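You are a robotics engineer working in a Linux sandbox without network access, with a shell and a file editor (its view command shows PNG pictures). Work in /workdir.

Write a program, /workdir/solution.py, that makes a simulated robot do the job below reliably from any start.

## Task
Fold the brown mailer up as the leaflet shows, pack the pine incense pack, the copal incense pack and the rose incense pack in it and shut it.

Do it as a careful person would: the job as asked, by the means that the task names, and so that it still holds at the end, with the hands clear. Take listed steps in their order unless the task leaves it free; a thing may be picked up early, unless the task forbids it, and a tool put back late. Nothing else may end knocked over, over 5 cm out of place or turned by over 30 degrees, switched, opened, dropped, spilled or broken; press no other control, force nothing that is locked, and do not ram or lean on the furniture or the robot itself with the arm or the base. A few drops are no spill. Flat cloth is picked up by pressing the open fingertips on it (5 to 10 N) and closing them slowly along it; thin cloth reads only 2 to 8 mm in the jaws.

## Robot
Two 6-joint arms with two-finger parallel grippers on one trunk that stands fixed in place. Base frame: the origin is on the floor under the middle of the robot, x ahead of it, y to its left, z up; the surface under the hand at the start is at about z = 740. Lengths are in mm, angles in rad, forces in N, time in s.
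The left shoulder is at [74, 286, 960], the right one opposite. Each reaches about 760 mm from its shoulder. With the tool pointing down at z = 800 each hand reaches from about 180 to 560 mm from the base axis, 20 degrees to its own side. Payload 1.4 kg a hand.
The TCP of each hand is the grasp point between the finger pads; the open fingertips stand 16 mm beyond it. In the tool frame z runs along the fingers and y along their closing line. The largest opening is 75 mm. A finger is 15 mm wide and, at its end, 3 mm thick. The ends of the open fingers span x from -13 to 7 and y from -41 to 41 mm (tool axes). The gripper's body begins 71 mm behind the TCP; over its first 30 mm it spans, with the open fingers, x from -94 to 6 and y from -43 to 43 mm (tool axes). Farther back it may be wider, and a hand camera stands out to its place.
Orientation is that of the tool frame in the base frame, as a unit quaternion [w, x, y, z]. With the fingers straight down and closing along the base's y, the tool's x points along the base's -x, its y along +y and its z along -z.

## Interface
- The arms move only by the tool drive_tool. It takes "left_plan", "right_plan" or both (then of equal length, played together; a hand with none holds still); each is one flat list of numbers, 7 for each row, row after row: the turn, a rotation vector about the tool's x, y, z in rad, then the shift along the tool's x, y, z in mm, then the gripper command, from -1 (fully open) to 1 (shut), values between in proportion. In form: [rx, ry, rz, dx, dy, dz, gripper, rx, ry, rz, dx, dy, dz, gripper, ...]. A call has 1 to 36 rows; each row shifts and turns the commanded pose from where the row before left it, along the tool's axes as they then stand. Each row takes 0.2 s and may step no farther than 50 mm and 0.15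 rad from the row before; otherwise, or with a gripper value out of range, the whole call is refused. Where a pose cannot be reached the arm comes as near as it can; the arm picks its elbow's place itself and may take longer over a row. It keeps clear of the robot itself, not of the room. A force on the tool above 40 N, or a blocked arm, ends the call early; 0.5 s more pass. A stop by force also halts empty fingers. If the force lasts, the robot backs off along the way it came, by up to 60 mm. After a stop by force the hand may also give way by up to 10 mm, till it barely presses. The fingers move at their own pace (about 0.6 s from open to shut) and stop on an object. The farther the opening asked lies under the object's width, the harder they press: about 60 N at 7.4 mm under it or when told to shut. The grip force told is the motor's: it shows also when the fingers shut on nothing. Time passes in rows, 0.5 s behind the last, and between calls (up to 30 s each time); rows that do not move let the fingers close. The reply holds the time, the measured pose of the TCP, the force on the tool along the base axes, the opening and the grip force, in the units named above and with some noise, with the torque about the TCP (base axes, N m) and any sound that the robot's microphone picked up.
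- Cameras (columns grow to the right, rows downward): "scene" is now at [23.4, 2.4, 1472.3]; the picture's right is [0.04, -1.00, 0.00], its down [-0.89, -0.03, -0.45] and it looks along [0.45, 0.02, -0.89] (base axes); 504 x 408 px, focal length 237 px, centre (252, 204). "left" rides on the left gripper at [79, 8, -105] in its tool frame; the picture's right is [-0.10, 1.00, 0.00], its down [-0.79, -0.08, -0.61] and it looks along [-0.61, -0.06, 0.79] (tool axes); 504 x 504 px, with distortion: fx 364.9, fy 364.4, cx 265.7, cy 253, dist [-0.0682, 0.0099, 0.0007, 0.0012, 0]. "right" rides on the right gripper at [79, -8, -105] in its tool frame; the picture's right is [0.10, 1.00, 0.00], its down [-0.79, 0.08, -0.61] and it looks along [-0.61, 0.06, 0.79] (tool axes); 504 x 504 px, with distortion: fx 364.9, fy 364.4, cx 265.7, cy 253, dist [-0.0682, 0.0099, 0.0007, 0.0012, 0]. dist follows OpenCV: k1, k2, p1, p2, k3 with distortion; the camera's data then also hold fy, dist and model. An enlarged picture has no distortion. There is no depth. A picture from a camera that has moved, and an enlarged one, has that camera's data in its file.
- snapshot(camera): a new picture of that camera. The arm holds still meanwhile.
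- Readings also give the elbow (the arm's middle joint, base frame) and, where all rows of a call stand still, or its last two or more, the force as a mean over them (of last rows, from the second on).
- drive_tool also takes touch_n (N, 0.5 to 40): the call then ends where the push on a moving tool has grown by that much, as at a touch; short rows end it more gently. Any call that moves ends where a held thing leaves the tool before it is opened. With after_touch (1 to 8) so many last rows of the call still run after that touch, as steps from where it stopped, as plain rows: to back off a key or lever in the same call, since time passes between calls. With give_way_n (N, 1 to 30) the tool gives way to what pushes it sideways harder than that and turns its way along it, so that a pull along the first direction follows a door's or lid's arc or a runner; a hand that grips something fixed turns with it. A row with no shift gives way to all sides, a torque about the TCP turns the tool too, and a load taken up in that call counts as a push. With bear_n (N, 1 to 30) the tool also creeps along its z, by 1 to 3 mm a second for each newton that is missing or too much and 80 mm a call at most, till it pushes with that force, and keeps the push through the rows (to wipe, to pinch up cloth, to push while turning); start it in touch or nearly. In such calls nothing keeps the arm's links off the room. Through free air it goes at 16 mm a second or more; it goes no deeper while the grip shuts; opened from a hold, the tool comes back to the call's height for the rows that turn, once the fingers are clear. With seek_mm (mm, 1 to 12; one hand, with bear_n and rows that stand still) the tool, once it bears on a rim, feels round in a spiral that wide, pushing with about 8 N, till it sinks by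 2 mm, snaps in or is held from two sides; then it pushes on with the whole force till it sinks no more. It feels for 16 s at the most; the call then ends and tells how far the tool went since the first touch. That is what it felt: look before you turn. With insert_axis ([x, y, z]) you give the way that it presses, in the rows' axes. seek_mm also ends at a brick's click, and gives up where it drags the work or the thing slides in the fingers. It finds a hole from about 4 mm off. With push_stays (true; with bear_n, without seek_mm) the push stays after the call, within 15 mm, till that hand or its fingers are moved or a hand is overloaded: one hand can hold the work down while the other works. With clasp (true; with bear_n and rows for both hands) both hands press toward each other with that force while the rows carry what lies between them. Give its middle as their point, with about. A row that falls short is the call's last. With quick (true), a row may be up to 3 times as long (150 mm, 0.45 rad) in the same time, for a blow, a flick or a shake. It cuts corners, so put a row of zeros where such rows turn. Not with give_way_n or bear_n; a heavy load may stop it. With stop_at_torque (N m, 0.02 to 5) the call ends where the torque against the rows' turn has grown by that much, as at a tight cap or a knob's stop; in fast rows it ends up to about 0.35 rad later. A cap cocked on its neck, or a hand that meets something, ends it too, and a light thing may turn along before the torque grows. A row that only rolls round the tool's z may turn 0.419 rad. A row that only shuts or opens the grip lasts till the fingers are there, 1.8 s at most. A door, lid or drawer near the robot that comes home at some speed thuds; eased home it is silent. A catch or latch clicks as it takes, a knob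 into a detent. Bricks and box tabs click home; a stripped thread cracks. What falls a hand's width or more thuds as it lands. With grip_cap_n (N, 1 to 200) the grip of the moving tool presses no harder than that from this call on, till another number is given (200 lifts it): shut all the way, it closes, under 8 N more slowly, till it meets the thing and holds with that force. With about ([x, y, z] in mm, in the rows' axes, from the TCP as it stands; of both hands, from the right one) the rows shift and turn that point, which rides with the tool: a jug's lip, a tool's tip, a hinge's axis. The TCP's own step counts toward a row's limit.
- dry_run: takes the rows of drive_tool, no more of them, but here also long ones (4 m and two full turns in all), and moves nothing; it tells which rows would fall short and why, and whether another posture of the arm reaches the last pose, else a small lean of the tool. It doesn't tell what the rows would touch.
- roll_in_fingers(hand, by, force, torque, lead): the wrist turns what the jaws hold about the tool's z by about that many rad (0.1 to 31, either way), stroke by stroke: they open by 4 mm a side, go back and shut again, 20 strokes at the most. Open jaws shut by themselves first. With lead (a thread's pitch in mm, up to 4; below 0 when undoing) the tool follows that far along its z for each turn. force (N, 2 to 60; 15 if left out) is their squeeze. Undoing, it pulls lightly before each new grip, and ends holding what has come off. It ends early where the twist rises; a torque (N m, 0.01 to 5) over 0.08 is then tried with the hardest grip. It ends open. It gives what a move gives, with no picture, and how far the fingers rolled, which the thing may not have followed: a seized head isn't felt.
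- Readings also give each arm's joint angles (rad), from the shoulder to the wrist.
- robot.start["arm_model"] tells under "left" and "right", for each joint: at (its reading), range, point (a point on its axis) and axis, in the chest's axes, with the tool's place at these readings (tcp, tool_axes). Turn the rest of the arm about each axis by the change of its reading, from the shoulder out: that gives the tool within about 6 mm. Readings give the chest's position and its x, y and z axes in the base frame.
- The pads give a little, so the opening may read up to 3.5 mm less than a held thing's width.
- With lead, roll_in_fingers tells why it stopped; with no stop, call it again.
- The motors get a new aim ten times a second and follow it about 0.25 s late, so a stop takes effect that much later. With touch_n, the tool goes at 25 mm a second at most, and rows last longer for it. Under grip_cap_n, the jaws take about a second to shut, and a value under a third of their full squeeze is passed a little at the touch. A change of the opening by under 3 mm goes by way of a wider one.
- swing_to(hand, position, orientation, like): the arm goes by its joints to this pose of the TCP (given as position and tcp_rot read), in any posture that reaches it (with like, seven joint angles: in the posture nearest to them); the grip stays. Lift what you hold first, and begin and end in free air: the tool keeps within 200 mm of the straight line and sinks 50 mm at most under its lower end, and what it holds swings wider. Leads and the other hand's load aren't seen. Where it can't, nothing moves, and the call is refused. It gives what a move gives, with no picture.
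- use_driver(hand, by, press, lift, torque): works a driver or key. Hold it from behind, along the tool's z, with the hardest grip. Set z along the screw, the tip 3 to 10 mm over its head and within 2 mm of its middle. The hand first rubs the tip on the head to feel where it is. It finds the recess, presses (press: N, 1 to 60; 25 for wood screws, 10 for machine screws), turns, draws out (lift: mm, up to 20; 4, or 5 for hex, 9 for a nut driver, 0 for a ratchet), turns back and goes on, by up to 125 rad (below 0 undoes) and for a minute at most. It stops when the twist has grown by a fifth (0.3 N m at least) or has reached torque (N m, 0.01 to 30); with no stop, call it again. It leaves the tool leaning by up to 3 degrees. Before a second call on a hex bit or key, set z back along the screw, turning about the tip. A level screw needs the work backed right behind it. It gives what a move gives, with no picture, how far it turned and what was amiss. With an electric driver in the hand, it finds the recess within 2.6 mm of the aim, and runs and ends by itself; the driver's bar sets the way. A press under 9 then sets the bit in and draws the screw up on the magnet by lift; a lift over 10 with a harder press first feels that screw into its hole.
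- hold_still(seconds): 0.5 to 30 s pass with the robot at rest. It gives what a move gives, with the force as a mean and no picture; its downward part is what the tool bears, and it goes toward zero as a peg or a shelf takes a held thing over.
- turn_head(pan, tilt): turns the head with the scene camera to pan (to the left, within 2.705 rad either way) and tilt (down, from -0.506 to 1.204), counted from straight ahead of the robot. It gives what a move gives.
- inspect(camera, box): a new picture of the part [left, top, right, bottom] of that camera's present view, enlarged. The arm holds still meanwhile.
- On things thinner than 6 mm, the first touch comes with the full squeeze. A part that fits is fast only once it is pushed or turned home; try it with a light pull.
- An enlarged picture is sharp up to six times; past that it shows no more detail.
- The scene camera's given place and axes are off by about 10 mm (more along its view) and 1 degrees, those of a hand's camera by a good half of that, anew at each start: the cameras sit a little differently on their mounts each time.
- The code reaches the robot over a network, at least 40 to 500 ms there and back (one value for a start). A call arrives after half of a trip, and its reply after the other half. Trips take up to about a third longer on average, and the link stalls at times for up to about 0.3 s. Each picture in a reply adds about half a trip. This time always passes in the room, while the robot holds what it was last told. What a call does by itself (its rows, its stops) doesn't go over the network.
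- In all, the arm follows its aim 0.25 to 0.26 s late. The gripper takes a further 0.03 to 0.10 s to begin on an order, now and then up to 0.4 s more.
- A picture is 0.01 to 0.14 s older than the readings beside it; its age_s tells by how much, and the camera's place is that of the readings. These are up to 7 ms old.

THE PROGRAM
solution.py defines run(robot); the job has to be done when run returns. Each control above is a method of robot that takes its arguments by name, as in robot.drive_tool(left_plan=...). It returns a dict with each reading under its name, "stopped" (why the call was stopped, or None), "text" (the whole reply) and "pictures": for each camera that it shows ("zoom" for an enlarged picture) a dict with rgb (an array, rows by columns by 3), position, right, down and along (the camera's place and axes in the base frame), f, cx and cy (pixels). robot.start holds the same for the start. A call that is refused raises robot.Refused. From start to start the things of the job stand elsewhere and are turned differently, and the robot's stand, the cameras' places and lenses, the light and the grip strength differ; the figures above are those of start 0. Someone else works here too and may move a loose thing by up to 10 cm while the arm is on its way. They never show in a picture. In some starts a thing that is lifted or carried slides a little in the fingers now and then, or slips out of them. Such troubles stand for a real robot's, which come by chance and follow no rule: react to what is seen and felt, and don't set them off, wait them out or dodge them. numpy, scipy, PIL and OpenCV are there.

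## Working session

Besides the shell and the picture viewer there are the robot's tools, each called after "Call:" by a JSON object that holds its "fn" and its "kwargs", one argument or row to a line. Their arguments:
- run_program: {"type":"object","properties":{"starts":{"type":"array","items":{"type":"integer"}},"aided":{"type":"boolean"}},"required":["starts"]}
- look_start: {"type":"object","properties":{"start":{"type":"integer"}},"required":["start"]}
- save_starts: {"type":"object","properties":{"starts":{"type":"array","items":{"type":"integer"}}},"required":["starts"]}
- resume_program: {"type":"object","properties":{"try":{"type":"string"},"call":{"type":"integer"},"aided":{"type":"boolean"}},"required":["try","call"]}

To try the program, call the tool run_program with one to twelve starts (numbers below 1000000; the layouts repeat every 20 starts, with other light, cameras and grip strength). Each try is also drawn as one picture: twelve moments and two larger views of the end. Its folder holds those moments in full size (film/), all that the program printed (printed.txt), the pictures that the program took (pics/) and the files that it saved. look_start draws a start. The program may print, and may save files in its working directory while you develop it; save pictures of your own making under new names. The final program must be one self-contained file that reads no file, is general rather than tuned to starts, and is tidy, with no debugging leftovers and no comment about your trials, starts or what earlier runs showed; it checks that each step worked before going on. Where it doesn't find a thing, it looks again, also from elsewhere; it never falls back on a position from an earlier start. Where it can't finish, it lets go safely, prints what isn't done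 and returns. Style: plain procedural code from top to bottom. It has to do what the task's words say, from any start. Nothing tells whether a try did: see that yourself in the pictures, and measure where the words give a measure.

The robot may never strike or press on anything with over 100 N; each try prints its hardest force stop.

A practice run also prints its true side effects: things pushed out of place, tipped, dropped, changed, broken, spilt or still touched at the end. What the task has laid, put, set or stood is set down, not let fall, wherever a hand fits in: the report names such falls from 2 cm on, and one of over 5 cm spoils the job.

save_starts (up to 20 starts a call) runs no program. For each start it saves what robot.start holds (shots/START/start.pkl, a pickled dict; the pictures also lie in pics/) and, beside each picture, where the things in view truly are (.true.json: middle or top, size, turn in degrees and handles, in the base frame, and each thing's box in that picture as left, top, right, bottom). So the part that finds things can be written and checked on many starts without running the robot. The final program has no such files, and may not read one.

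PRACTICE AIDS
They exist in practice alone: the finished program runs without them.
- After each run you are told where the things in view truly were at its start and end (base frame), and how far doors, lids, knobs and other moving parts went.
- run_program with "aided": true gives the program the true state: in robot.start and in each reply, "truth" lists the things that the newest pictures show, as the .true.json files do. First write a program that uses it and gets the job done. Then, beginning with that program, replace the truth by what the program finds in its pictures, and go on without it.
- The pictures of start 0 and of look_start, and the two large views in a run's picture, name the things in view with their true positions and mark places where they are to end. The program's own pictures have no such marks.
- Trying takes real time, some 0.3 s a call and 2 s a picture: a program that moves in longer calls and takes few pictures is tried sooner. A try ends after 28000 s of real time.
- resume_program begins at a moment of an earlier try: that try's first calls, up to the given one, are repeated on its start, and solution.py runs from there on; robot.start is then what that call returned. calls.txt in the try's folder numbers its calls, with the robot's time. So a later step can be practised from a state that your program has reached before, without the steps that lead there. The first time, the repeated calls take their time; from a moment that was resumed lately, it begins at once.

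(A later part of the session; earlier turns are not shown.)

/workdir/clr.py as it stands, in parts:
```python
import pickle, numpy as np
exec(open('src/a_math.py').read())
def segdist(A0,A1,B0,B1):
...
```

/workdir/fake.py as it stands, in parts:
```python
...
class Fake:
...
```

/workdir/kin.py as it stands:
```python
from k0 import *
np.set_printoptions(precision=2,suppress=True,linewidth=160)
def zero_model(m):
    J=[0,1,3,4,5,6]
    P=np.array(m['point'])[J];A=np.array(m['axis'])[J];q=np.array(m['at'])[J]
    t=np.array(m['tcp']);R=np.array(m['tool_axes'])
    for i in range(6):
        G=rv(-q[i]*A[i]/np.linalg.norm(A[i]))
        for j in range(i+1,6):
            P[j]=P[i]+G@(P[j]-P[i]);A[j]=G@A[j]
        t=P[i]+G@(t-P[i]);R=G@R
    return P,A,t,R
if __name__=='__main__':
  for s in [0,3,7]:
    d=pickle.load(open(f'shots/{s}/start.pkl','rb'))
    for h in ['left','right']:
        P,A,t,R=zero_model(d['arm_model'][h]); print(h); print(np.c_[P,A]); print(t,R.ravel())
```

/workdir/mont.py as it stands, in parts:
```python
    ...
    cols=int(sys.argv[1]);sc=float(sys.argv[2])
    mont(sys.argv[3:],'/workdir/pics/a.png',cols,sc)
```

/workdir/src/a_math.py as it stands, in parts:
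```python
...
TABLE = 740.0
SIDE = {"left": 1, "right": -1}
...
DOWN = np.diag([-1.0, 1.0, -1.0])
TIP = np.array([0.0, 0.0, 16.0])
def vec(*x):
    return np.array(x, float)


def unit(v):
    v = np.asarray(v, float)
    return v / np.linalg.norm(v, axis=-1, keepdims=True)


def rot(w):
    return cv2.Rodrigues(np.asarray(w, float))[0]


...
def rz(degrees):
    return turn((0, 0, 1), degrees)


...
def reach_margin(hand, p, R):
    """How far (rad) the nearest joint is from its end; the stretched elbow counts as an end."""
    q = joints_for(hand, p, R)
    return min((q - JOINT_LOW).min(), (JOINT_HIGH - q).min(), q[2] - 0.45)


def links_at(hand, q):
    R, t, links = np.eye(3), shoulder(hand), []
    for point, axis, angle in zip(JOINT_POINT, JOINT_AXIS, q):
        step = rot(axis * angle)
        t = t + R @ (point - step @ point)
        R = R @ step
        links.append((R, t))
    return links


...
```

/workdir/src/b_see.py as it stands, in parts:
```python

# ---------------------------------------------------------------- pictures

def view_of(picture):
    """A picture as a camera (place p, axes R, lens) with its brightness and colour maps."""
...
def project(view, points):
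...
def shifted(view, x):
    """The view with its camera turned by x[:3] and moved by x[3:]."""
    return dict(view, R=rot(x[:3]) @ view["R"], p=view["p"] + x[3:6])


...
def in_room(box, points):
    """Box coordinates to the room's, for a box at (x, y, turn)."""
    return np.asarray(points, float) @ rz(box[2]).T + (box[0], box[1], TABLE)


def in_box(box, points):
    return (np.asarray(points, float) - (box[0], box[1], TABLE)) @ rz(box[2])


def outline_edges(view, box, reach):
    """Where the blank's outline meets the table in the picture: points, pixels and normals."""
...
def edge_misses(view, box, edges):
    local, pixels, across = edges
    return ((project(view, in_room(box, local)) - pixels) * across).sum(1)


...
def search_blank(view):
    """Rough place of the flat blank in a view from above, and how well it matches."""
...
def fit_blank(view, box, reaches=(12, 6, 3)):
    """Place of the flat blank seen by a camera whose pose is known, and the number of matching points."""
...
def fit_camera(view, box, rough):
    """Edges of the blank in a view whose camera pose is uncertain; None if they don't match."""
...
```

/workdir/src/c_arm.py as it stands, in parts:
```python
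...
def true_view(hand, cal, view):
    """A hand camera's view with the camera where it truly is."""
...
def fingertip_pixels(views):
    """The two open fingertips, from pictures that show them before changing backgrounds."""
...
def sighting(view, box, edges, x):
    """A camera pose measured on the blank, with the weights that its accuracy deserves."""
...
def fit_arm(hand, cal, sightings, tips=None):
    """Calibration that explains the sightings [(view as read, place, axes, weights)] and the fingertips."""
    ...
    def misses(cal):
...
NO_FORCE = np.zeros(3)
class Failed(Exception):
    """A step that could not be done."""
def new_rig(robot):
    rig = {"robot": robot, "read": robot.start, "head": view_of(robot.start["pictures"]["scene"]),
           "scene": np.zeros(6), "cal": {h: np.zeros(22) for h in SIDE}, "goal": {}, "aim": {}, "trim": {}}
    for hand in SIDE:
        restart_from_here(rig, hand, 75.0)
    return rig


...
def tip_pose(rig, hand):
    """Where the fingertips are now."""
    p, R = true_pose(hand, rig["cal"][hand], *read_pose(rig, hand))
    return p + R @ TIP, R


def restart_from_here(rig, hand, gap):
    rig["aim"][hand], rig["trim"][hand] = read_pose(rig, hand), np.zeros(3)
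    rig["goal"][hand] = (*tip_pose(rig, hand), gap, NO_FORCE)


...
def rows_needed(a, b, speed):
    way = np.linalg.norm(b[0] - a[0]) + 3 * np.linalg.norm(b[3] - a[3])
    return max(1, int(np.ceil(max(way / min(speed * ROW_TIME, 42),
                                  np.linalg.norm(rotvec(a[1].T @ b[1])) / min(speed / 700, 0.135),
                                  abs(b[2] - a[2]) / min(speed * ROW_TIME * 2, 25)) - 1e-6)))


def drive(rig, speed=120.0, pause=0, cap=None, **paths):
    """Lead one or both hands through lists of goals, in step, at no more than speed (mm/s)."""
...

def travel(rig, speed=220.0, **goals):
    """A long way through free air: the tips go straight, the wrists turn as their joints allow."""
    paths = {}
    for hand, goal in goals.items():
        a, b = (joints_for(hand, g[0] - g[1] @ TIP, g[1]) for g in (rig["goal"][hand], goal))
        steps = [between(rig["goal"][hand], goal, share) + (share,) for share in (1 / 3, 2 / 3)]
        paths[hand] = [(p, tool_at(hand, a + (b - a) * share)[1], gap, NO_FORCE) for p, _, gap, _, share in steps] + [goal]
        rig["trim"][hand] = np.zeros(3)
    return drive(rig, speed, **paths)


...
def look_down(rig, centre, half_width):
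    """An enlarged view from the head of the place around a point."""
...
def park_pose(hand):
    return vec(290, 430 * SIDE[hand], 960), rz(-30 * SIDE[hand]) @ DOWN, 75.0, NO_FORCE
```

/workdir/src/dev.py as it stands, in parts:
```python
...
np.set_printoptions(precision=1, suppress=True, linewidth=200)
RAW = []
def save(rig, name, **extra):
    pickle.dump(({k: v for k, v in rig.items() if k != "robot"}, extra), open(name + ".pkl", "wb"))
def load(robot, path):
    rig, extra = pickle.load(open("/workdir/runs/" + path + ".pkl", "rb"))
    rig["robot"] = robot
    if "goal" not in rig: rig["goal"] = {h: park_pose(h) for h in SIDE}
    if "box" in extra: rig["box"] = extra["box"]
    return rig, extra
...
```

View /workdir/runs/030_start3/film.png

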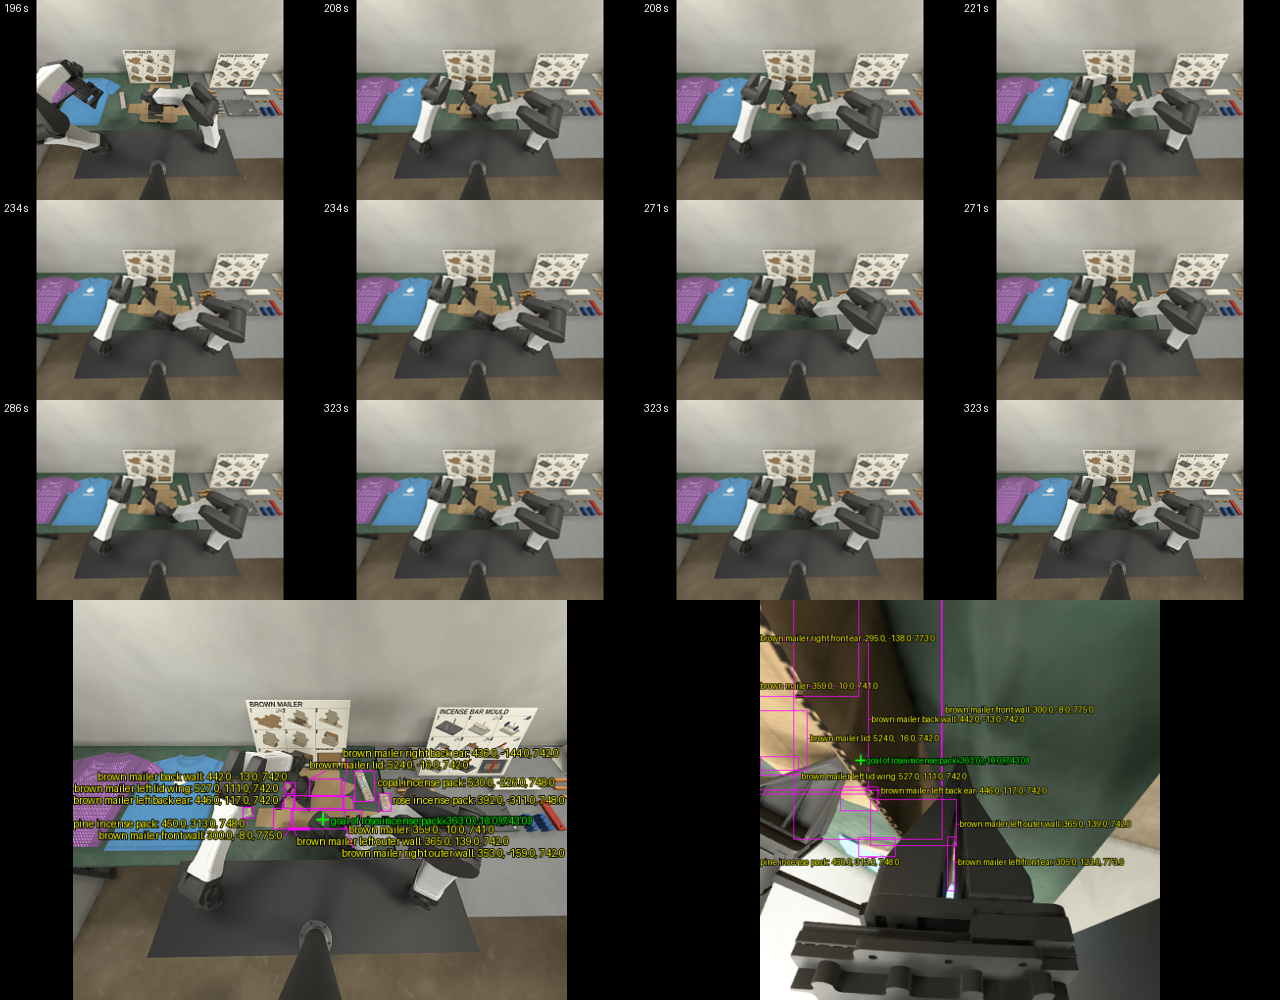

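```bash
cd /workdir; ls -la --time-style=full-iso runs/030_start3 runs/029_start3 | cut -c30-; tail -50 runs/030_start3/calls.txt | cut -c1-150
```

```text
4096 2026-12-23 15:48:59.217833875 +0000 .
4096 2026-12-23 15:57:15.457854806 +0000 ..
5021 1970-01-01 00:00:00.000000000 +0000 calls.txt
4096 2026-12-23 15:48:59.205833874 +0000 film
0739 1970-01-01 00:00:00.000000000 +0000 film.png
4096 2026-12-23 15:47:40.406873777 +0000 pics
 975 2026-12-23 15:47:40.413830551 +0000 printed.txt
1768 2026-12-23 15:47:40.419199175 +0000 s.pkl
9824 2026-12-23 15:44:49.313479811 +0000 solution.py



4096 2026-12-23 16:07:42.461881252 +0000 .
4096 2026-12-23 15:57:15.457854806 +0000 ..
5824 1970-01-01 00:00:00.000000000 +0000 calls.txt
4096 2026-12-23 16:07:42.453881251 +0000 film
1543 1970-01-01 00:00:00.000000000 +0000 film.png
4096 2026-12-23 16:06:19.209988446 +0000 pics
1276 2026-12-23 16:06:19.213877740 +0000 printed.txt
1802 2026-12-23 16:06:19.220442854 +0000 s.pkl
9524 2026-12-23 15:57:15.464738110 +0000 solution.py
230 221.3 s drive_tool
231 223.6 s drive_tool
232 223.7 s snapshot
233 223.8 s snapshot
234 225.3 s drive_tool
235 225.4 s snapshot
236 225.5 s snapshot
237 227.8 s drive_tool
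238 227.9 s snapshot
239 228.0 s snapshot
240 229.5 s drive_tool
241 229.6 s snapshot
242 229.8 s snapshot
243 233.8 s drive_tool
244 236.9 s drive_tool
245 237.0 s snapshot
246 237.1 s snapshot
247 239.4 s drive_tool
248 239.5 s snapshot
249 239.6 s snapshot
250 242.5 s drive_tool
251 242.6 s snapshot
252 242.7 s snapshot
253 271.4 s hold_still
254 271.5 s snapshot
255 271.6 s snapshot
256 273.9 s drive_tool
257 274.0 s snapshot
258 274.1 s snapshot
259 277.0 s drive_tool
260 277.1 s snapshot
261 277.2 s snapshot
262 279.5 s drive_tool
263 279.6 s snapshot
264 279.8 s snapshot
265 283.2 s drive_tool
266 283.3 s snapshot
267 283.5 s snapshot
268 285.9 s drive_tool
269 286.0 s snapshot
270 286.2 s snapshot
271 290.4 s drive_tool
272 290.6 s snapshot
273 290.7 s snapshot
274 294.2 s drive_tool
275 294.3 s snapshot
276 294.4 s snapshot
277 323.1 s hold_still
278 323.1 s snapshot
279 323.3 s snapshot
```

```bash
cd /workdir; for d in runs/*; do s=$(stat -c %Y $d/solution.py); p=$(stat -c %Y $d/printed.txt); e=$(stat -c %Y $d/film); echo "$d $(date -d @$s +%T) run $((p-s)) film $((e-p)) calls $(wc -l < $d/calls.txt) simend $(tail -1 $d/calls.txt | cut -d' ' -f2) pics $(ls $d/pics 2>/dev/null| grep -c png)"; done; nproc; uptime
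```

```text
runs/002_start1  run 0 film 0 calls  simend  pics 3
runs/003_start3 12:32:52 run 7 film 6 calls 8 simend 2.2 pics 10
runs/004_start3 12:34:08 run 0 film 21 calls 19 simend 3.8 pics 21
runs/005_start3 12:36:42 run 46 film 10 calls 44 simend 36.0 pics 7
runs/006_start0 12:40:20 run 206 film 14 calls 145 simend 149.5 pics 52
runs/006_start3 12:40:24 run 189 film 12 calls 145 simend 123.5 pics 52
runs/007_start0 12:51:13 run 415 film 23 calls 188 simend 208.3 pics 68
runs/007_start3 12:51:13 run 374 film 22 calls 188 simend 173.4 pics 68
runs/008_start3 13:10:21 run 424 film 54 calls 224 simend 202.2 pics 10
runs/009_start3 13:20:56 run 33 film 19 calls 210 simend 176.8 pics 0
runs/010_start3 13:23:19 run 73 film 59 calls 216 simend 197.7 pics 6
runs/011_start3 13:27:53 run 71 film 71 calls 207 simend 189.5 pics 7
runs/012_start3 13:35:28 run 56 film 22 calls 207 simend 188.8 pics 7
runs/013_start3 13:37:55 run 566 film 27 calls 562 simend 243.6 pics 0
runs/014_start3  run 0 film 0 calls  simend  pics 3
runs/015_start3 13:58:37 run 10 film 22 calls 188 simend 173.4 pics 0
runs/016_start3 14:00:21 run 27 film 69 calls 192 simend 178.9 pics 0
runs/017_start3 14:02:45 run 81 film 45 calls 207 simend 191.0 pics 7
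runs/018_start3 14:05:58 run 56 film 68 calls 200 simend 186.8 pics 4
runs/019_start3 14:19:47 run 95 film 67 calls 213 simend 193.0 pics 11
runs/020_start3 14:24:00 run 87 film 71 calls 209 simend 189.7 pics 9
runs/021_start3 15:01:21 run 272 film 86 calls 242 simend 224.8 pics 23
runs/022_start3 15:07:58 run 52 film 87 calls 221 simend 197.5 pics 9
runs/023_start3 15:12:13 run 64 film 75 calls 223 simend 200.5 pics 8
runs/024_start3 15:16:13 run 81 film 75 calls 206 simend 191.6 pics 7
runs/025_start3 15:20:46 run 93 film 73 calls 213 simend 193.3 pics 11
runs/026_start3 15:24:27 run 99 film 27 calls 208 simend 196.4 pics 9
runs/027_start3 15:27:26 run 380 film 87 calls 253 simend 256.0 pics 29
runs/028_start3 15:37:15 run 295 film 74 calls 260 simend 262.4 pics 33
runs/029_start3 15:44:49 run 171 film 79 calls 242 simend 229.8 pics 21
runs/030_start3 15:57:15 run 544 film 83 calls 279 simend 323.3 pics 25
2
 16:24:37 up  3:59,  0 users,  load average: 0.24, 0.05, 0.02stat: cannot statx 'runs/002_start1/solution.py': No such file or directory
stat: cannot statx 'runs/002_start1/printed.txt': No such file or directory
stat: cannot statx 'runs/002_start1/film': No such file or directory
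date: invalid date ‘@’
bash: runs/002_start1/calls.txt: No such file or directory
tail: cannot open 'runs/002_start1/calls.txt' for reading: No such file or directory
stat: cannot statx 'runs/014_start3/solution.py': No such file or directory
stat: cannot statx 'runs/014_start3/printed.txt': No such file or directory
stat: cannot statx 'runs/014_start3/film': No such file or directory
date: invalid date ‘@’
bash: runs/014_start3/calls.txt: No such file or directory
tail: cannot open 'runs/014_start3/calls.txt' for reading: No such file or directory
```

```bash
cd /workdir
cat rect.py | head -30; python3 - <<'E'
import json,glob
for s in (12,17):
    T=json.load(open(glob.glob(f'shots/{s}/pics/*scene.true.json')[0]))
    T=T if isinstance(T,list) else T.get('things',T)
    for t in T:
        if 'brown' in t['name'] and t['name']!='brown mailer': continue
        print(s,{k:v for k,v in t.items() if k not in('box',)})
E
```

```text
from kin import *
import cv2,json,glob
from PIL import Image
def loadpic(f):
    c=json.load(open(f[:-4]+'.json')); c={k:(np.array(v) if isinstance(v,list) else v) for k,v in c.items()}
    c['rgb']=np.array(Image.open(f).convert('RGB')); return c
def proj(c,P):
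    d=P-c['position']; z=d@c['along']; x=d@c['right']/z; y=d@c['down']/z
    if 'dist' in c:
        k1,k2,p1,p2,_=c['dist']; r=x*x+y*y; k=1+k1*r+k2*r*r
        x,y=x*k+2*p1*x*y+p2*(r+2*x*x), y*k+p1*(r+2*y*y)+2*p2*x*y
    return np.stack([c['cx']+c['f']*x,c['cy']+c.get('fy',c['f'])*y],-1)
if __name__=='__main__':
    S=3
    u=np.arange(300,-140,-1/S);v=np.arange(285,-285,-1/S)
    U,V=np.meshgrid(u,v,indexing='ij')
    P=np.stack([U,V,U*0],-1)@Rz(-3).T+[362,-10,743]
    out=np.zeros(U.shape+(3,),np.uint8)
    for f in sorted(glob.glob('runs/004_start3/pics/*zoom.png'))[9:]:
        c=loadpic(f); q=proj(c,P).astype(np.float32)
        ok=(q[...,0]>2)&(q[...,0]<501)&(q[...,1]>2)&(q[...,1]<405)
        out[ok]=cv2.remap(c['rgb'],q[...,0],q[...,1],cv2.INTER_CUBIC)[ok]
    Image.fromarray(out).save('pics/rect.png')
    a=out.astype(float); g=np.log((a[...,0]+4)/(a[...,1]+4))
    m=(cv2.GaussianBlur(g,(0,0),1)>0.08).astype(np.uint8)
    n,l=cv2.connectedComponents(m); m=(l==l[900,855]).astype(np.uint8)
    cs,_=cv2.findContours(m,cv2.RETR_CCOMP,cv2.CHAIN_APPROX_NONE)
    for c in cs:
        if len(c)<50: continue
        p=cv2.approxPolyDP(c,2.0,True)[:,0]
12 {'name': 'brown mailer', 'centre': [238.0, -99.0, 741.0], 'size': [226.0, 95.0, 3.0], 'yaw': -86.0, 'tilt': 0, 'foot_top_z': [740.0, 743.0]}
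12 {'name': 'pine incense pack', 'centre': [351.0, 266.0, 748.0], 'size': [36.0, 172.0, 16.0], 'yaw': -86.0, 'tilt': 0, 'foot_top_z': [740.0, 756.0]}
12 {'name': 'copal incense pack', 'centre': [463.0, -284.0, 748.0], 'size': [36.0, 172.0, 16.0], 'yaw': -71.0, 'tilt': 0, 'foot_top_z': [740.0, 756.0]}
12 {'name': 'rose incense pack', 'centre': [450.0, -368.0, 748.0], 'size': [36.0, 172.0, 16.0], 'yaw': -91.0, 'tilt': 0, 'foot_top_z': [740.0, 756.0]}
17 {'name': 'brown mailer', 'centre': [315.0, -191.0, 741.0], 'size': [226.0, 95.0, 3.0], 'yaw': -76.0, 'tilt': 0, 'foot_top_z': [740.0, 743.0]}
17 {'name': 'pine incense pack', 'centre': [414.0, 185.0, 748.0], 'size': [36.0, 172.0, 16.0], 'yaw': -110.0, 'tilt': 0, 'foot_top_z': [740.0, 756.0]}
17 {'name': 'copal incense pack', 'centre': [526.0, -356.0, 748.0], 'size': [36.0, 172.0, 16.0], 'yaw': -90.0, 'tilt': 0, 'foot_top_z': [740.0, 756.0]}
17 {'name': 'rose incense pack', 'centre': [563.0, -463.0, 748.0], 'size': [36.0, 172.0, 16.0], 'yaw': 71.0, 'tilt': 0, 'foot_top_z': [740.0, 756.0]}
```

```bash
cd /workdir; cat > t.py <<'E'
import pickle,numpy as np,cv2
exec(open('src/a_math.py').read()); exec(open('src/b_see.py').read())
tiles=[]
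for s in range(20):
    st=pickle.load(open(f'shots/{s}/start.pkl','rb')); v=view_of(st['pictures']['scene'])
    xs=np.arange(850,130,-3.0); ys=np.arange(640,-640,-3.0)
    P=np.stack(np.broadcast_arrays(xs[:,None],ys[None],740.),-1)
    q=project(v,P).astype(np.float32); im=cv2.remap(v['rgb'],q[...,0],q[...,1],cv2.INTER_CUBIC)
    px=lambda p:(int((640-p[1])/3),int((850-p[0])/3))
    cv2.rectangle(im,px((370+50,263)),px((370-118,-263)),(255,0,0),1); cv2.putText(im,str(s),(3,20),0,.7,(255,0,255),2)
    tiles.append(im)
im=np.vstack([np.hstack(tiles[i:i+4]) for i in range(0,20,4)])
cv2.imwrite('pics/a.png',im[...,::-1]); print(im.shape)
E
python3 t.py
```

```text
(1200, 1708, 3)
```

View /workdir/pics/a.png

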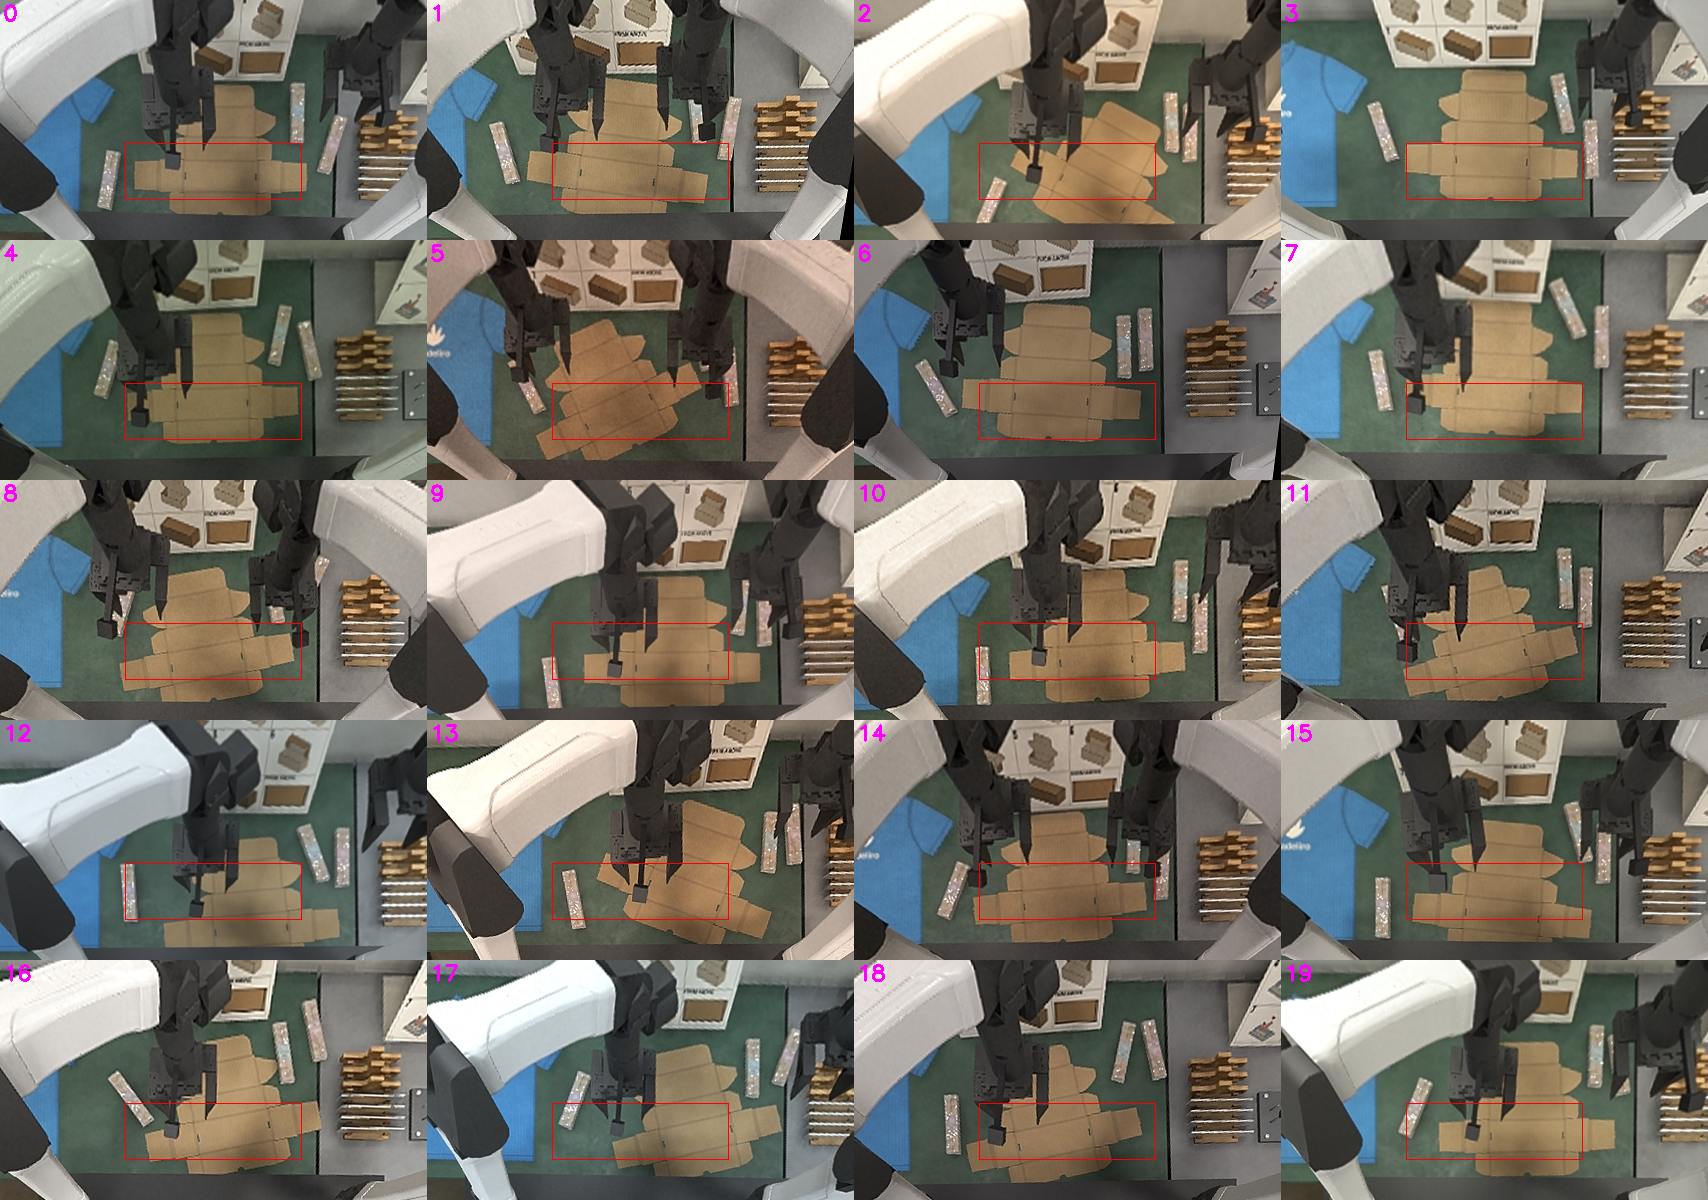

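```bash
cd /workdir; python3 - <<'E'
import re
s=open('src/a_math.py').read()
s=s.replace('''def links_at(hand, q):''','''# Balls (centre in tool axes from the fingertips, radius) that stand for the hand behind its fingers.
HAND_BALLS = np.array([(x, y, -102, 17) for x in (-8, -80) for y in (-30, 30)]
                      + [(85, 0, -129, 22), (-44, 0, -150, 32), (-44, 0, -185, 45)], float)


def room_margin(tip, R):
    """How far the hand is from the table and from the robot's own plate, which overhangs the table."""
    x, _, z = (tip + HAND_BALLS[:, :3] @ R.T).T
    return (np.minimum(np.maximum(x - 162, z - 852), z - TABLE) - HAND_BALLS[:, 3]).min()


def links_at(hand, q):''')
open('src/a_math.py','w').write(s)
E
cat > src/d_cal.py <<'E'
# ---------------------------------------------------------------- finding the blank, calibrating on it

def find_blank(rig):
    """The flat blank's place; the head camera's own pose is corrected on it."""
    _, box = search_blank(view_of(rig["robot"].snapshot(camera="scene")["pictures"]["scene"]))
    rig["scene"] = np.zeros(6)
    wide = look_down(rig, in_room(box, (70, 0, 0)), 330)
    box, _ = fit_blank(wide, box, (20, 12, 8))
    views = [wide] + [look_down(rig, in_room(box, at), 150) for at in ((0, 150, 0), (0, -150, 0), (170, 0, 0))]
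    x = np.zeros(6)
    for reach in (14, 7, 3, 3):
        edges = [outline_edges(shifted(view, x), box, reach) for view in views]
        x = least_squares(lambda x: np.concatenate([edge_misses(shifted(v, x), box, e) for v, e in zip(views, edges)]),
                          x, loss="cauchy", f_scale=reach / 6, x_scale=[0.01] * 3 + [3] * 3).x
    rig["scene"] = x
    return box


def calibration_poses(hand, box, count):
    """Varied hand poses whose camera looks at the blank, in an order that is quick to go through."""
    rng, poses = np.random.default_rng(0), []
    for _ in range(20000):
        R = rot(rng.uniform(-1, 1, 3) * (0.8, 0.8, 0)) @ rz(rng.uniform(-110, 110)) @ DOWN
        tip = vec(rng.uniform(240, 470), box[1] / 2 + SIDE[hand] * rng.uniform(-120, 240), TABLE + rng.uniform(60, 130))
        camera, sight = tip + R @ (79, 0, -121), R @ unit((-0.45, 0, 0.89))
        if sight[2] > -0.65 or camera[2] < TABLE + 180 or (tip + R @ (-94, 0, -87))[0] > 540:
            continue
        spot = in_box(box, camera + sight * (TABLE - camera[2]) / sight[2])
        if np.hypot(spot[0] - 40, spot[1]) < 130 and room_margin(tip, R) > 35 and reach_margin(hand, tip - R @ TIP, R) > 0.15:
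            poses.append((tip, R, 75.0, NO_FORCE))
        if len(poses) == count:
            break
    order = [park_pose(hand)]
    while poses:
        order.append(poses.pop(int(np.argmin([rows_needed(order[-1], pose, 220) for pose in poses]))))
    return order[1:]


def calibrate(rig, hand, box):
    """Measure an arm's errors by looking at the blank from many poses."""
    sightings, cal = [], np.zeros(22)
    rig["cal"][hand] = cal
    restart_from_here(rig, hand, 75.0)
    for pose in calibration_poses(hand, box, 13):
        travel(rig, pause=1, **{hand: pose})
        read = view_of(rig["robot"].snapshot(camera=hand)["pictures"][hand])
        view = true_view(hand, cal, read)
        found = fit_camera(view, box, len(sightings) < 4)
        if found:
            sightings.append((read, *sighting(view, box, found[1], found[0])))
            if len(sightings) in (1, 2, 4, 7):
                cal, _ = fit_arm(hand, cal, sightings)
    travel(rig, **{hand: park_pose(hand)})
    if len(sightings) < 7:
        return False
    rig["cal"][hand], misses = fit_arm(hand, cal, sightings, fingertip_pixels([s[0] for s in sightings]))
    rig["goal"][hand] = (*tip_pose(rig, hand), 75.0, NO_FORCE)
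    DEBUG(hand, len(sightings), "rms %.2f" % misses.std(), np.degrees(rig["cal"][hand][:6]), misses[-4:])
    return misses.std() < 2.5


def survey(rig):
    """Find the blank and calibrate both arms; again if the blank has been moved meanwhile."""
    travel(rig, **{hand: park_pose(hand) for hand in SIDE})
    for _ in range(3):
        box = find_blank(rig)
        done = all(calibrate(rig, hand, box) for hand in SIDE)
        again, matches = fit_blank(look_down(rig, in_room(box, (70, 0, 0)), 330), box, (6, 3))
        DEBUG("box", box, again, matches, rig["read"]["time"])
        if done and matches > 100 and abs(again - box).max() < 1.5:
            rig["box"] = box
            return
    raise Failed("the blank could not be measured")
E
python3 - <<'E'
s=open('/workdir/src/c_arm.py').read()
s=s.replace('def travel(rig, speed=220.0, **goals):','def travel(rig, speed=220.0, pause=0, **goals):').replace('return drive(rig, speed, **paths)','return drive(rig, speed, pause, **paths)')
open('/workdir/src/c_arm.py','w').write(s)
s=open('/workdir/src/dev.py').read()
s=s.replace('RAW = []','''DEBUG = print
def key_of(robot): return "%.1f_%.1f_%.1f" % tuple(robot.start["pictures"]["scene"]["position"])
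def cached(robot):
    rig = new_rig(robot); import glob
    old, _ = pickle.load(open("/workdir/state/cal_" + key_of(robot) + ".pkl", "rb"))
    for k in ("cal", "scene", "box"): rig[k] = old[k]
    for h in SIDE: restart_from_here(rig, h, 75.0)
    return rig''')
open('/workdir/src/dev.py','w').write(s)
E
cat > e.py <<'E'
def run(robot):
    rig = new_rig(robot)
    survey(rig)
    save(rig, "cal_" + key_of(robot))
    print({k: type(v).__name__ for k, v in rig["read"].items() if not k.startswith(("left", "right"))}, list(rig["read"].get("pictures", {})))
    look_down(rig, vec(400, 300, 740), 220); look_down(rig, vec(480, -300, 740), 220)
E
cat mk.sh; ./mk.sh e.py; cat > t.py <<'E'
import runpy,numpy as np,fake,time
g=fake.g
for box in [(238,-99,4),(315,-191,14),(337,71,26),(278,-76,-28),(365,4,0)]:
    R=fake.Fake(); rig={"robot":R,"read":R.start,"cal":{h:np.zeros(22) for h in g['SIDE']},"goal":{},"aim":{},"trim":{}}
    for h in g['SIDE']: g['restart_from_here'](rig,h,75.)
    for h in g['SIDE']:
        t=time.time(); P=g['calibration_poses'](h,np.array(box,float),13); t=time.time()-t
        for p in P+[g['park_pose'](h)]: g['travel'](rig,pause=1,**{h:p})
        print(box,h,len(P),round(R.t),round(t,2))
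E
python3 t.py
```

```text
#!/bin/bash
cd /workdir; cat src/[a-z]_*.py src/dev.py $1 > solution.py; python3 -m py_compile solution.py
(238, -99, 4) left 13 29 0.02
(238, -99, 4) right 13 57 0.01
(315, -191, 14) left 13 31 0.02
(315, -191, 14) right 13 61 0.01
(337, 71, 26) left 13 30 0.01
(337, 71, 26) right 13 60 0.01
(278, -76, -28) left 13 29 0.01
(278, -76, -28) right 13 58 0.01
(365, 4, 0) left 13 29 0.01
(365, 4, 0) right 13 59 0.01
```

Call:
{"fn": "run_program", "kwargs": {
  "starts": [1,2,3,4,5,6,7,9,12,13,14,17]
}}

```text
start 1: the program ran to its end; ended at 93 s after 63 calls; force stops 0; side effects: none; picture: runs/031_start1/film.png
truly, at the start (base frame, mm): brown mailer middle [293.0, 69.0, 741.0], turned -98.0 degrees; pine incense pack middle [364.0, 391.0, 748.0], turned -75.0 degrees; brown mailer inside top [297.0, 69.0, 743.0], turned -98.0 degrees; copal incense pack middle [475.0, -159.0, 748.0], turned -84.0 degrees; rose incense pack middle [424.0, -254.0, 748.0], turned 80.0 degrees; brown mailer right back ear middle [355.0, -72.0, 741.0], turned to 0.0 degrees (shut 90.0, open 0.0); brown mailer right outer wall middle [272.0, -78.0, 741.0], turned to -0.0 degrees (shut 90.0, open 0.0); brown mailer right wall top middle [266.0, -116.0, 741.0], turned to -0.0 degrees (shut 90.0, open 0.0); brown mailer left outer wall middle [315.0, 217.0, 741.0], turned to -0.0 degrees (shut 90.0, open 0.0); brown mailer right inner wall middle [261.0, -154.0, 741.0], turned to -0.0 degrees (shut 90.0, open 0.0); brown mailer left back ear middle [393.0, 187.0, 741.0], turned to 0.0 degrees (shut 90.0, open 0.0); brown mailer back wall middle [376.0, 58.0, 741.0], turned to -0.0 degrees (shut 90.0, open 0.0); brown mailer left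 front ear middle [232.0, 211.0, 741.0], turned to -0.0 degrees (shut 90.0, open 0.0); brown mailer right lid wing middle [437.0, -81.0, 741.0], turned to 0.0 degrees (shut 90.0, open 0.0); brown mailer front wall middle [211.0, 81.0, 741.0], turned to -0.0 degrees (shut 90.0, open 0.0); brown mailer left wall top middle [320.0, 255.0, 741.0], turned to -0.0 degrees (shut 90.0, open 0.0)
truly, at the end (base frame, mm): brown mailer middle [293.0, 69.0, 741.0], turned -98.0 degrees; pine incense pack middle [364.0, 391.0, 748.0], turned -75.0 degrees; brown mailer inside top [297.0, 69.0, 743.0], turned -98.0 degrees; copal incense pack middle [475.0, -159.0, 748.0], turned -84.0 degrees; rose incense pack middle [424.0, -254.0, 748.0], turned 80.0 degrees; mould wall middle [296.0, -405.0, 763.0], turned -90.0 degrees; mould wall middle [265.0, -405.0, 763.0], turned -90.0 degrees; mould wall middle [327.0, -405.0, 763.0], turned -90.0 degrees; mould wall middle [358.0, -405.0, 763.0], turned -90.0 degrees; rammer middle [396.0, -405.0, 771.0], turned -90.0 degrees; parts rack middle [370.0, -405.0, 749.0], turned -90.0 degrees; rammer middle [436.0, -405.0, 771.0], turned -90.0 degrees; brown mailer left inner wall middle [326.0, 293.0, 741.0], turned to -0.0 degrees (shut 90.0, open 0.0); rammer middle [476.0, -405.0, 771.0], turned -90.0 degrees; brown mailer left wall top middle [320.0, 255.0, 741.0], turned to -0.0 degrees (shut 90.0, open 0.0); brown mailer left outer wall middle [315.0, 217.0, 741.0], turned to -0.0 degrees (shut 90.0, open 0.0)
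truly, parts that move: brown mailer right back ear turns from 90 (shut) to 0 (open) degrees: 0 at the start, 0 to 0 on the way, 0 at the end; brown mailer right outer wall turns from 90 (shut) to 0 (open) degrees: -0 at the start, -0 to -0 on the way, -0 at the end; brown mailer right wall top turns from 90 (shut) to 0 (open) degrees: -0 at the start, -0 to -0 on the way, -0 at the end; brown mailer left outer wall turns from 90 (shut) to 0 (open) degrees: -0 at the start, -0 to -0 on the way, -0 at the end; brown mailer right inner wall turns from 90 (shut) to 0 (open) degrees: -0 at the start, -0 to -0 on the way, -0 at the end; brown mailer left back ear turns from 90 (shut) to 0 (open) degrees: 0 at the start, 0 to 0 on the way, 0 at the end; brown mailer back wall turns from 90 (shut) to 0 (open) degrees: -0 at the start, -0 to -0 on the way, -0 at the end; brown mailer left front ear turns from 90 (shut) to 0 (open) degrees: -0 at the start, -0 to -0 on the way, -0 at the end
left 13 rms 1.22 [ 0.6 -0.5  0.5  0.4  1.4  4.4] [-0.7 -0.5  0.2 -0. ]
right 13 rms 1.23 [ 0.6 -1.1  0.4  1.2  0.2 -0.2] [ 0.7  0.2 -0.4 -0.2]
box [321.1  74.8  -7.7] [321.2  74.8  -7.7] 253 90.3
{'stopped': 'NoneType', 'text': 'str', 'time': 'float', 'chest position': 'list', 'chest axes': 'list', 'head pan, tilt': 'list', 'pictures': 'dict'} []

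start 2: the program ran to its end; ended at 69 s after 63 calls; force stops 0; side effects: none; picture: runs/031_start2/film.png
truly, at the start (base frame, mm): brown mailer middle [278.0, -76.0, 741.0], turned -118.0 degrees; pine incense pack middle [237.0, 232.0, 748.0], turned -112.0 degrees; brown mailer inside top [282.0, -78.0, 743.0], turned -118.0 degrees; copal incense pack middle [495.0, -312.0, 748.0], turned 92.0 degrees; rose incense pack middle [464.0, -369.0, 748.0], turned -91.0 degrees; brown mailer right lid wing middle [364.0, -265.0, 741.0], turned to 0.0 degrees (shut 90.0, open 0.0); brown mailer right back ear middle [290.0, -230.0, 741.0], turned to 0.0 degrees (shut 90.0, open 0.0); brown mailer left front ear middle [267.0, 77.0, 741.0], turned to -0.0 degrees (shut 90.0, open 0.0); brown mailer left outer wall middle [347.0, 56.0, 741.0], turned to -0.0 degrees (shut 90.0, open 0.0); brown mailer right outer wall middle [210.0, -208.0, 741.0], turned to -0.0 degrees (shut 90.0, open 0.0); brown mailer lid middle [424.0, -152.0, 741.0], turned to -0.0 degrees (shut 90.0, open 0.0); brown mailer front wall middle [205.0, -38.0, 741.0], turned to -0.0 degrees (shut 90.0, open 0.0); brown mailer left wall top middle [365.0, 90.0, 741.0], turned to -0.0 degrees (shut 90.0, open 0.0); brown mailer right inner wall middle [174.0, -276.0, 741.0], turned to -0.0 degrees (shut 90.0, open 0.0); brown mailer back wall middle [352.0, -115.0, 741.0], turned to -0.0 degrees (shut 90.0, open 0.0); brown mailer tuck flap middle [493.0, -188.0, 741.0], turned to -0.0 degrees (shut 90.0, open 0.0)
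truly, at the end (base frame, mm): brown mailer middle [278.0, -76.0, 741.0], turned -118.0 degrees; pine incense pack middle [237.0, 232.0, 748.0], turned -112.0 degrees; brown mailer inside top [282.0, -78.0, 743.0], turned -118.0 degrees; copal incense pack middle [495.0, -312.0, 748.0], turned 92.0 degrees; rose incense pack middle [464.0, -369.0, 748.0], turned -91.0 degrees; mould wall middle [296.0, -555.0, 763.0], turned -90.0 degrees; mould wall middle [265.0, -555.0, 763.0], turned -90.0 degrees; mould wall middle [327.0, -555.0, 763.0], turned -90.0 degrees; mould wall middle [358.0, -555.0, 763.0], turned -90.0 degrees; rammer middle [396.0, -555.0, 771.0], turned -90.0 degrees; parts rack middle [370.0, -555.0, 749.0], turned -90.0 degrees; rammer middle [436.0, -555.0, 771.0], turned -90.0 degrees; brown mailer right lid wing middle [364.0, -265.0, 741.0], turned to 0.0 degrees (shut 90.0, open 0.0); blue t-shirt middle [439.0, 540.0, 742.0], its own corners (two of the hem, then the upper outer ends) [[179.0, 722.0, 742.0], [179.0, 358.0, 743.0], [566.0, 265.0, 743.0], [566.0, 815.0, 743.0]], the middle of its top edge [663.0, 540.0, 742.0], 100% lying open; brown mailer right inner wall middle [174.0, -276.0, 741.0], turned to -0.0 degrees (shut 90.0, open 0.0); brown mailer right back ear middle [290.0, -230.0, 741.0], turned to 0.0 degrees (shut 90.0, open 0.0)
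truly, parts that move: brown mailer right lid wing turns from 90 (shut) to 0 (open) degrees: 0 at the start, 0 to 0 on the way, 0 at the end; brown mailer right back ear turns from 90 (shut) to 0 (open) degrees: 0 at the start, 0 to 0 on the way, 0 at the end; brown mailer left front ear turns from 90 (shut) to 0 (open) degrees: -0 at the start, -0 to -0 on the way, -0 at the end; brown mailer left outer wall turns from 90 (shut) to 0 (open) degrees: -0 at the start, -0 to -0 on the way, -0 at the end; brown mailer right outer wall turns from 90 (shut) to 0 (open) degrees: -0 at the start, -0 to -0 on the way, -0 at the end; brown mailer lid turns from 90 (shut) to 0 (open) degrees: -0 at the start, -0 to -0 on the way, -0 at the end; brown mailer front wall turns from 90 (shut) to 0 (open) degrees: -0 at the start, -0 to -0 on the way, -0 at the end; brown mailer left wall top turns from 90 (shut) to 0 (open) degrees: -0 at the start, -0 to -0 on the way, -0 at the end
left 13 rms 1.11 [-0.4 -0.9  0.3 -1.3 -1.   2.6] [ 0.4 -0.2 -0.7  0.2]
right 10 rms 0.99 [-0.6  0.7 -0.1  2.4 -1.7 -1.3] [ 0.5  0.4  0.5 -0.7]
box [267.  -74.3 -27.9] [267.  -74.4 -27.9] 225 67.8
{'stopped': 'NoneType', 'text': 'str', 'time': 'float', 'chest position': 'list', 'chest axes': 'list', 'head pan, tilt': 'list', 'pictures': 'dict'} []

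start 3: the program ran to its end; ended at 73 s after 63 calls; force stops 0; side effects: none; picture: runs/031_start3/film.png
truly, at the start (base frame, mm): brown mailer middle [362.0, -10.0, 741.0], turned -93.0 degrees; pine incense pack middle [450.0, 313.0, 748.0], turned -72.0 degrees; brown mailer inside top [366.0, -10.0, 743.0], turned -93.0 degrees; copal incense pack middle [530.0, -226.0, 748.0], turned -79.0 degrees; rose incense pack middle [392.0, -311.0, 748.0], turned -89.0 degrees; brown mailer right inner wall middle [352.0, -236.0, 741.0], turned to -0.0 degrees (shut 90.0, open 0.0); brown mailer right wall top middle [353.0, -198.0, 741.0], turned to -0.0 degrees (shut 90.0, open 0.0); brown mailer right outer wall middle [355.0, -159.0, 741.0], turned to -0.0 degrees (shut 90.0, open 0.0); brown mailer right back ear middle [437.0, -145.0, 741.0], turned to 0.0 degrees (shut 90.0, open 0.0); brown mailer right front ear middle [275.0, -137.0, 741.0], turned to -0.0 degrees (shut 90.0, open 0.0); brown mailer right lid wing middle [519.0, -145.0, 741.0], turned to 0.0 degrees (shut 90.0, open 0.0); mould wall middle [377.0, -455.0, 763.0], turned -90.0 degrees; blue t-shirt middle [489.0, 640.0, 742.0], its own corners (two of the hem, then the upper outer ends) [[229.0, 822.0, 742.0], [229.0, 458.0, 743.0], [616.0, 365.0, 743.0], [616.0, 915.0, 743.0]], the middle of its top edge [713.0, 640.0, 742.0], 100% lying open; mould wall middle [346.0, -455.0, 763.0], turned -90.0 degrees; mould wall middle [408.0, -455.0, 763.0], turned -90.0 degrees; mould wall middle [315.0, -455.0, 763.0], turned -90.0 degrees
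truly, at the end (base frame, mm): brown mailer middle [362.0, -10.0, 741.0], turned -93.0 degrees; pine incense pack middle [450.0, 313.0, 748.0], turned -72.0 degrees; brown mailer inside top [366.0, -10.0, 743.0], turned -93.0 degrees; copal incense pack middle [530.0, -226.0, 748.0], turned -79.0 degrees; rose incense pack middle [392.0, -311.0, 748.0], turned -89.0 degrees; mould wall middle [315.0, -455.0, 763.0], turned -90.0 degrees; mould wall middle [346.0, -455.0, 763.0], turned -90.0 degrees; mould wall middle [377.0, -455.0, 763.0], turned -90.0 degrees; mould wall middle [408.0, -455.0, 763.0], turned -90.0 degrees; rammer middle [446.0, -455.0, 771.0], turned -90.0 degrees; parts rack middle [420.0, -455.0, 749.0], turned -90.0 degrees; rammer middle [486.0, -455.0, 771.0], turned -90.0 degrees; brown mailer right inner wall middle [352.0, -236.0, 741.0], turned to -0.0 degrees (shut 90.0, open 0.0); rammer middle [526.0, -455.0, 771.0], turned -90.0 degrees; brown mailer left inner wall middle [372.0, 215.0, 741.0], turned to -0.0 degrees (shut 90.0, open 0.0); brown mailer right wall top middle [353.0, -198.0, 741.0], turned to -0.0 degrees (shut 90.0, open 0.0)
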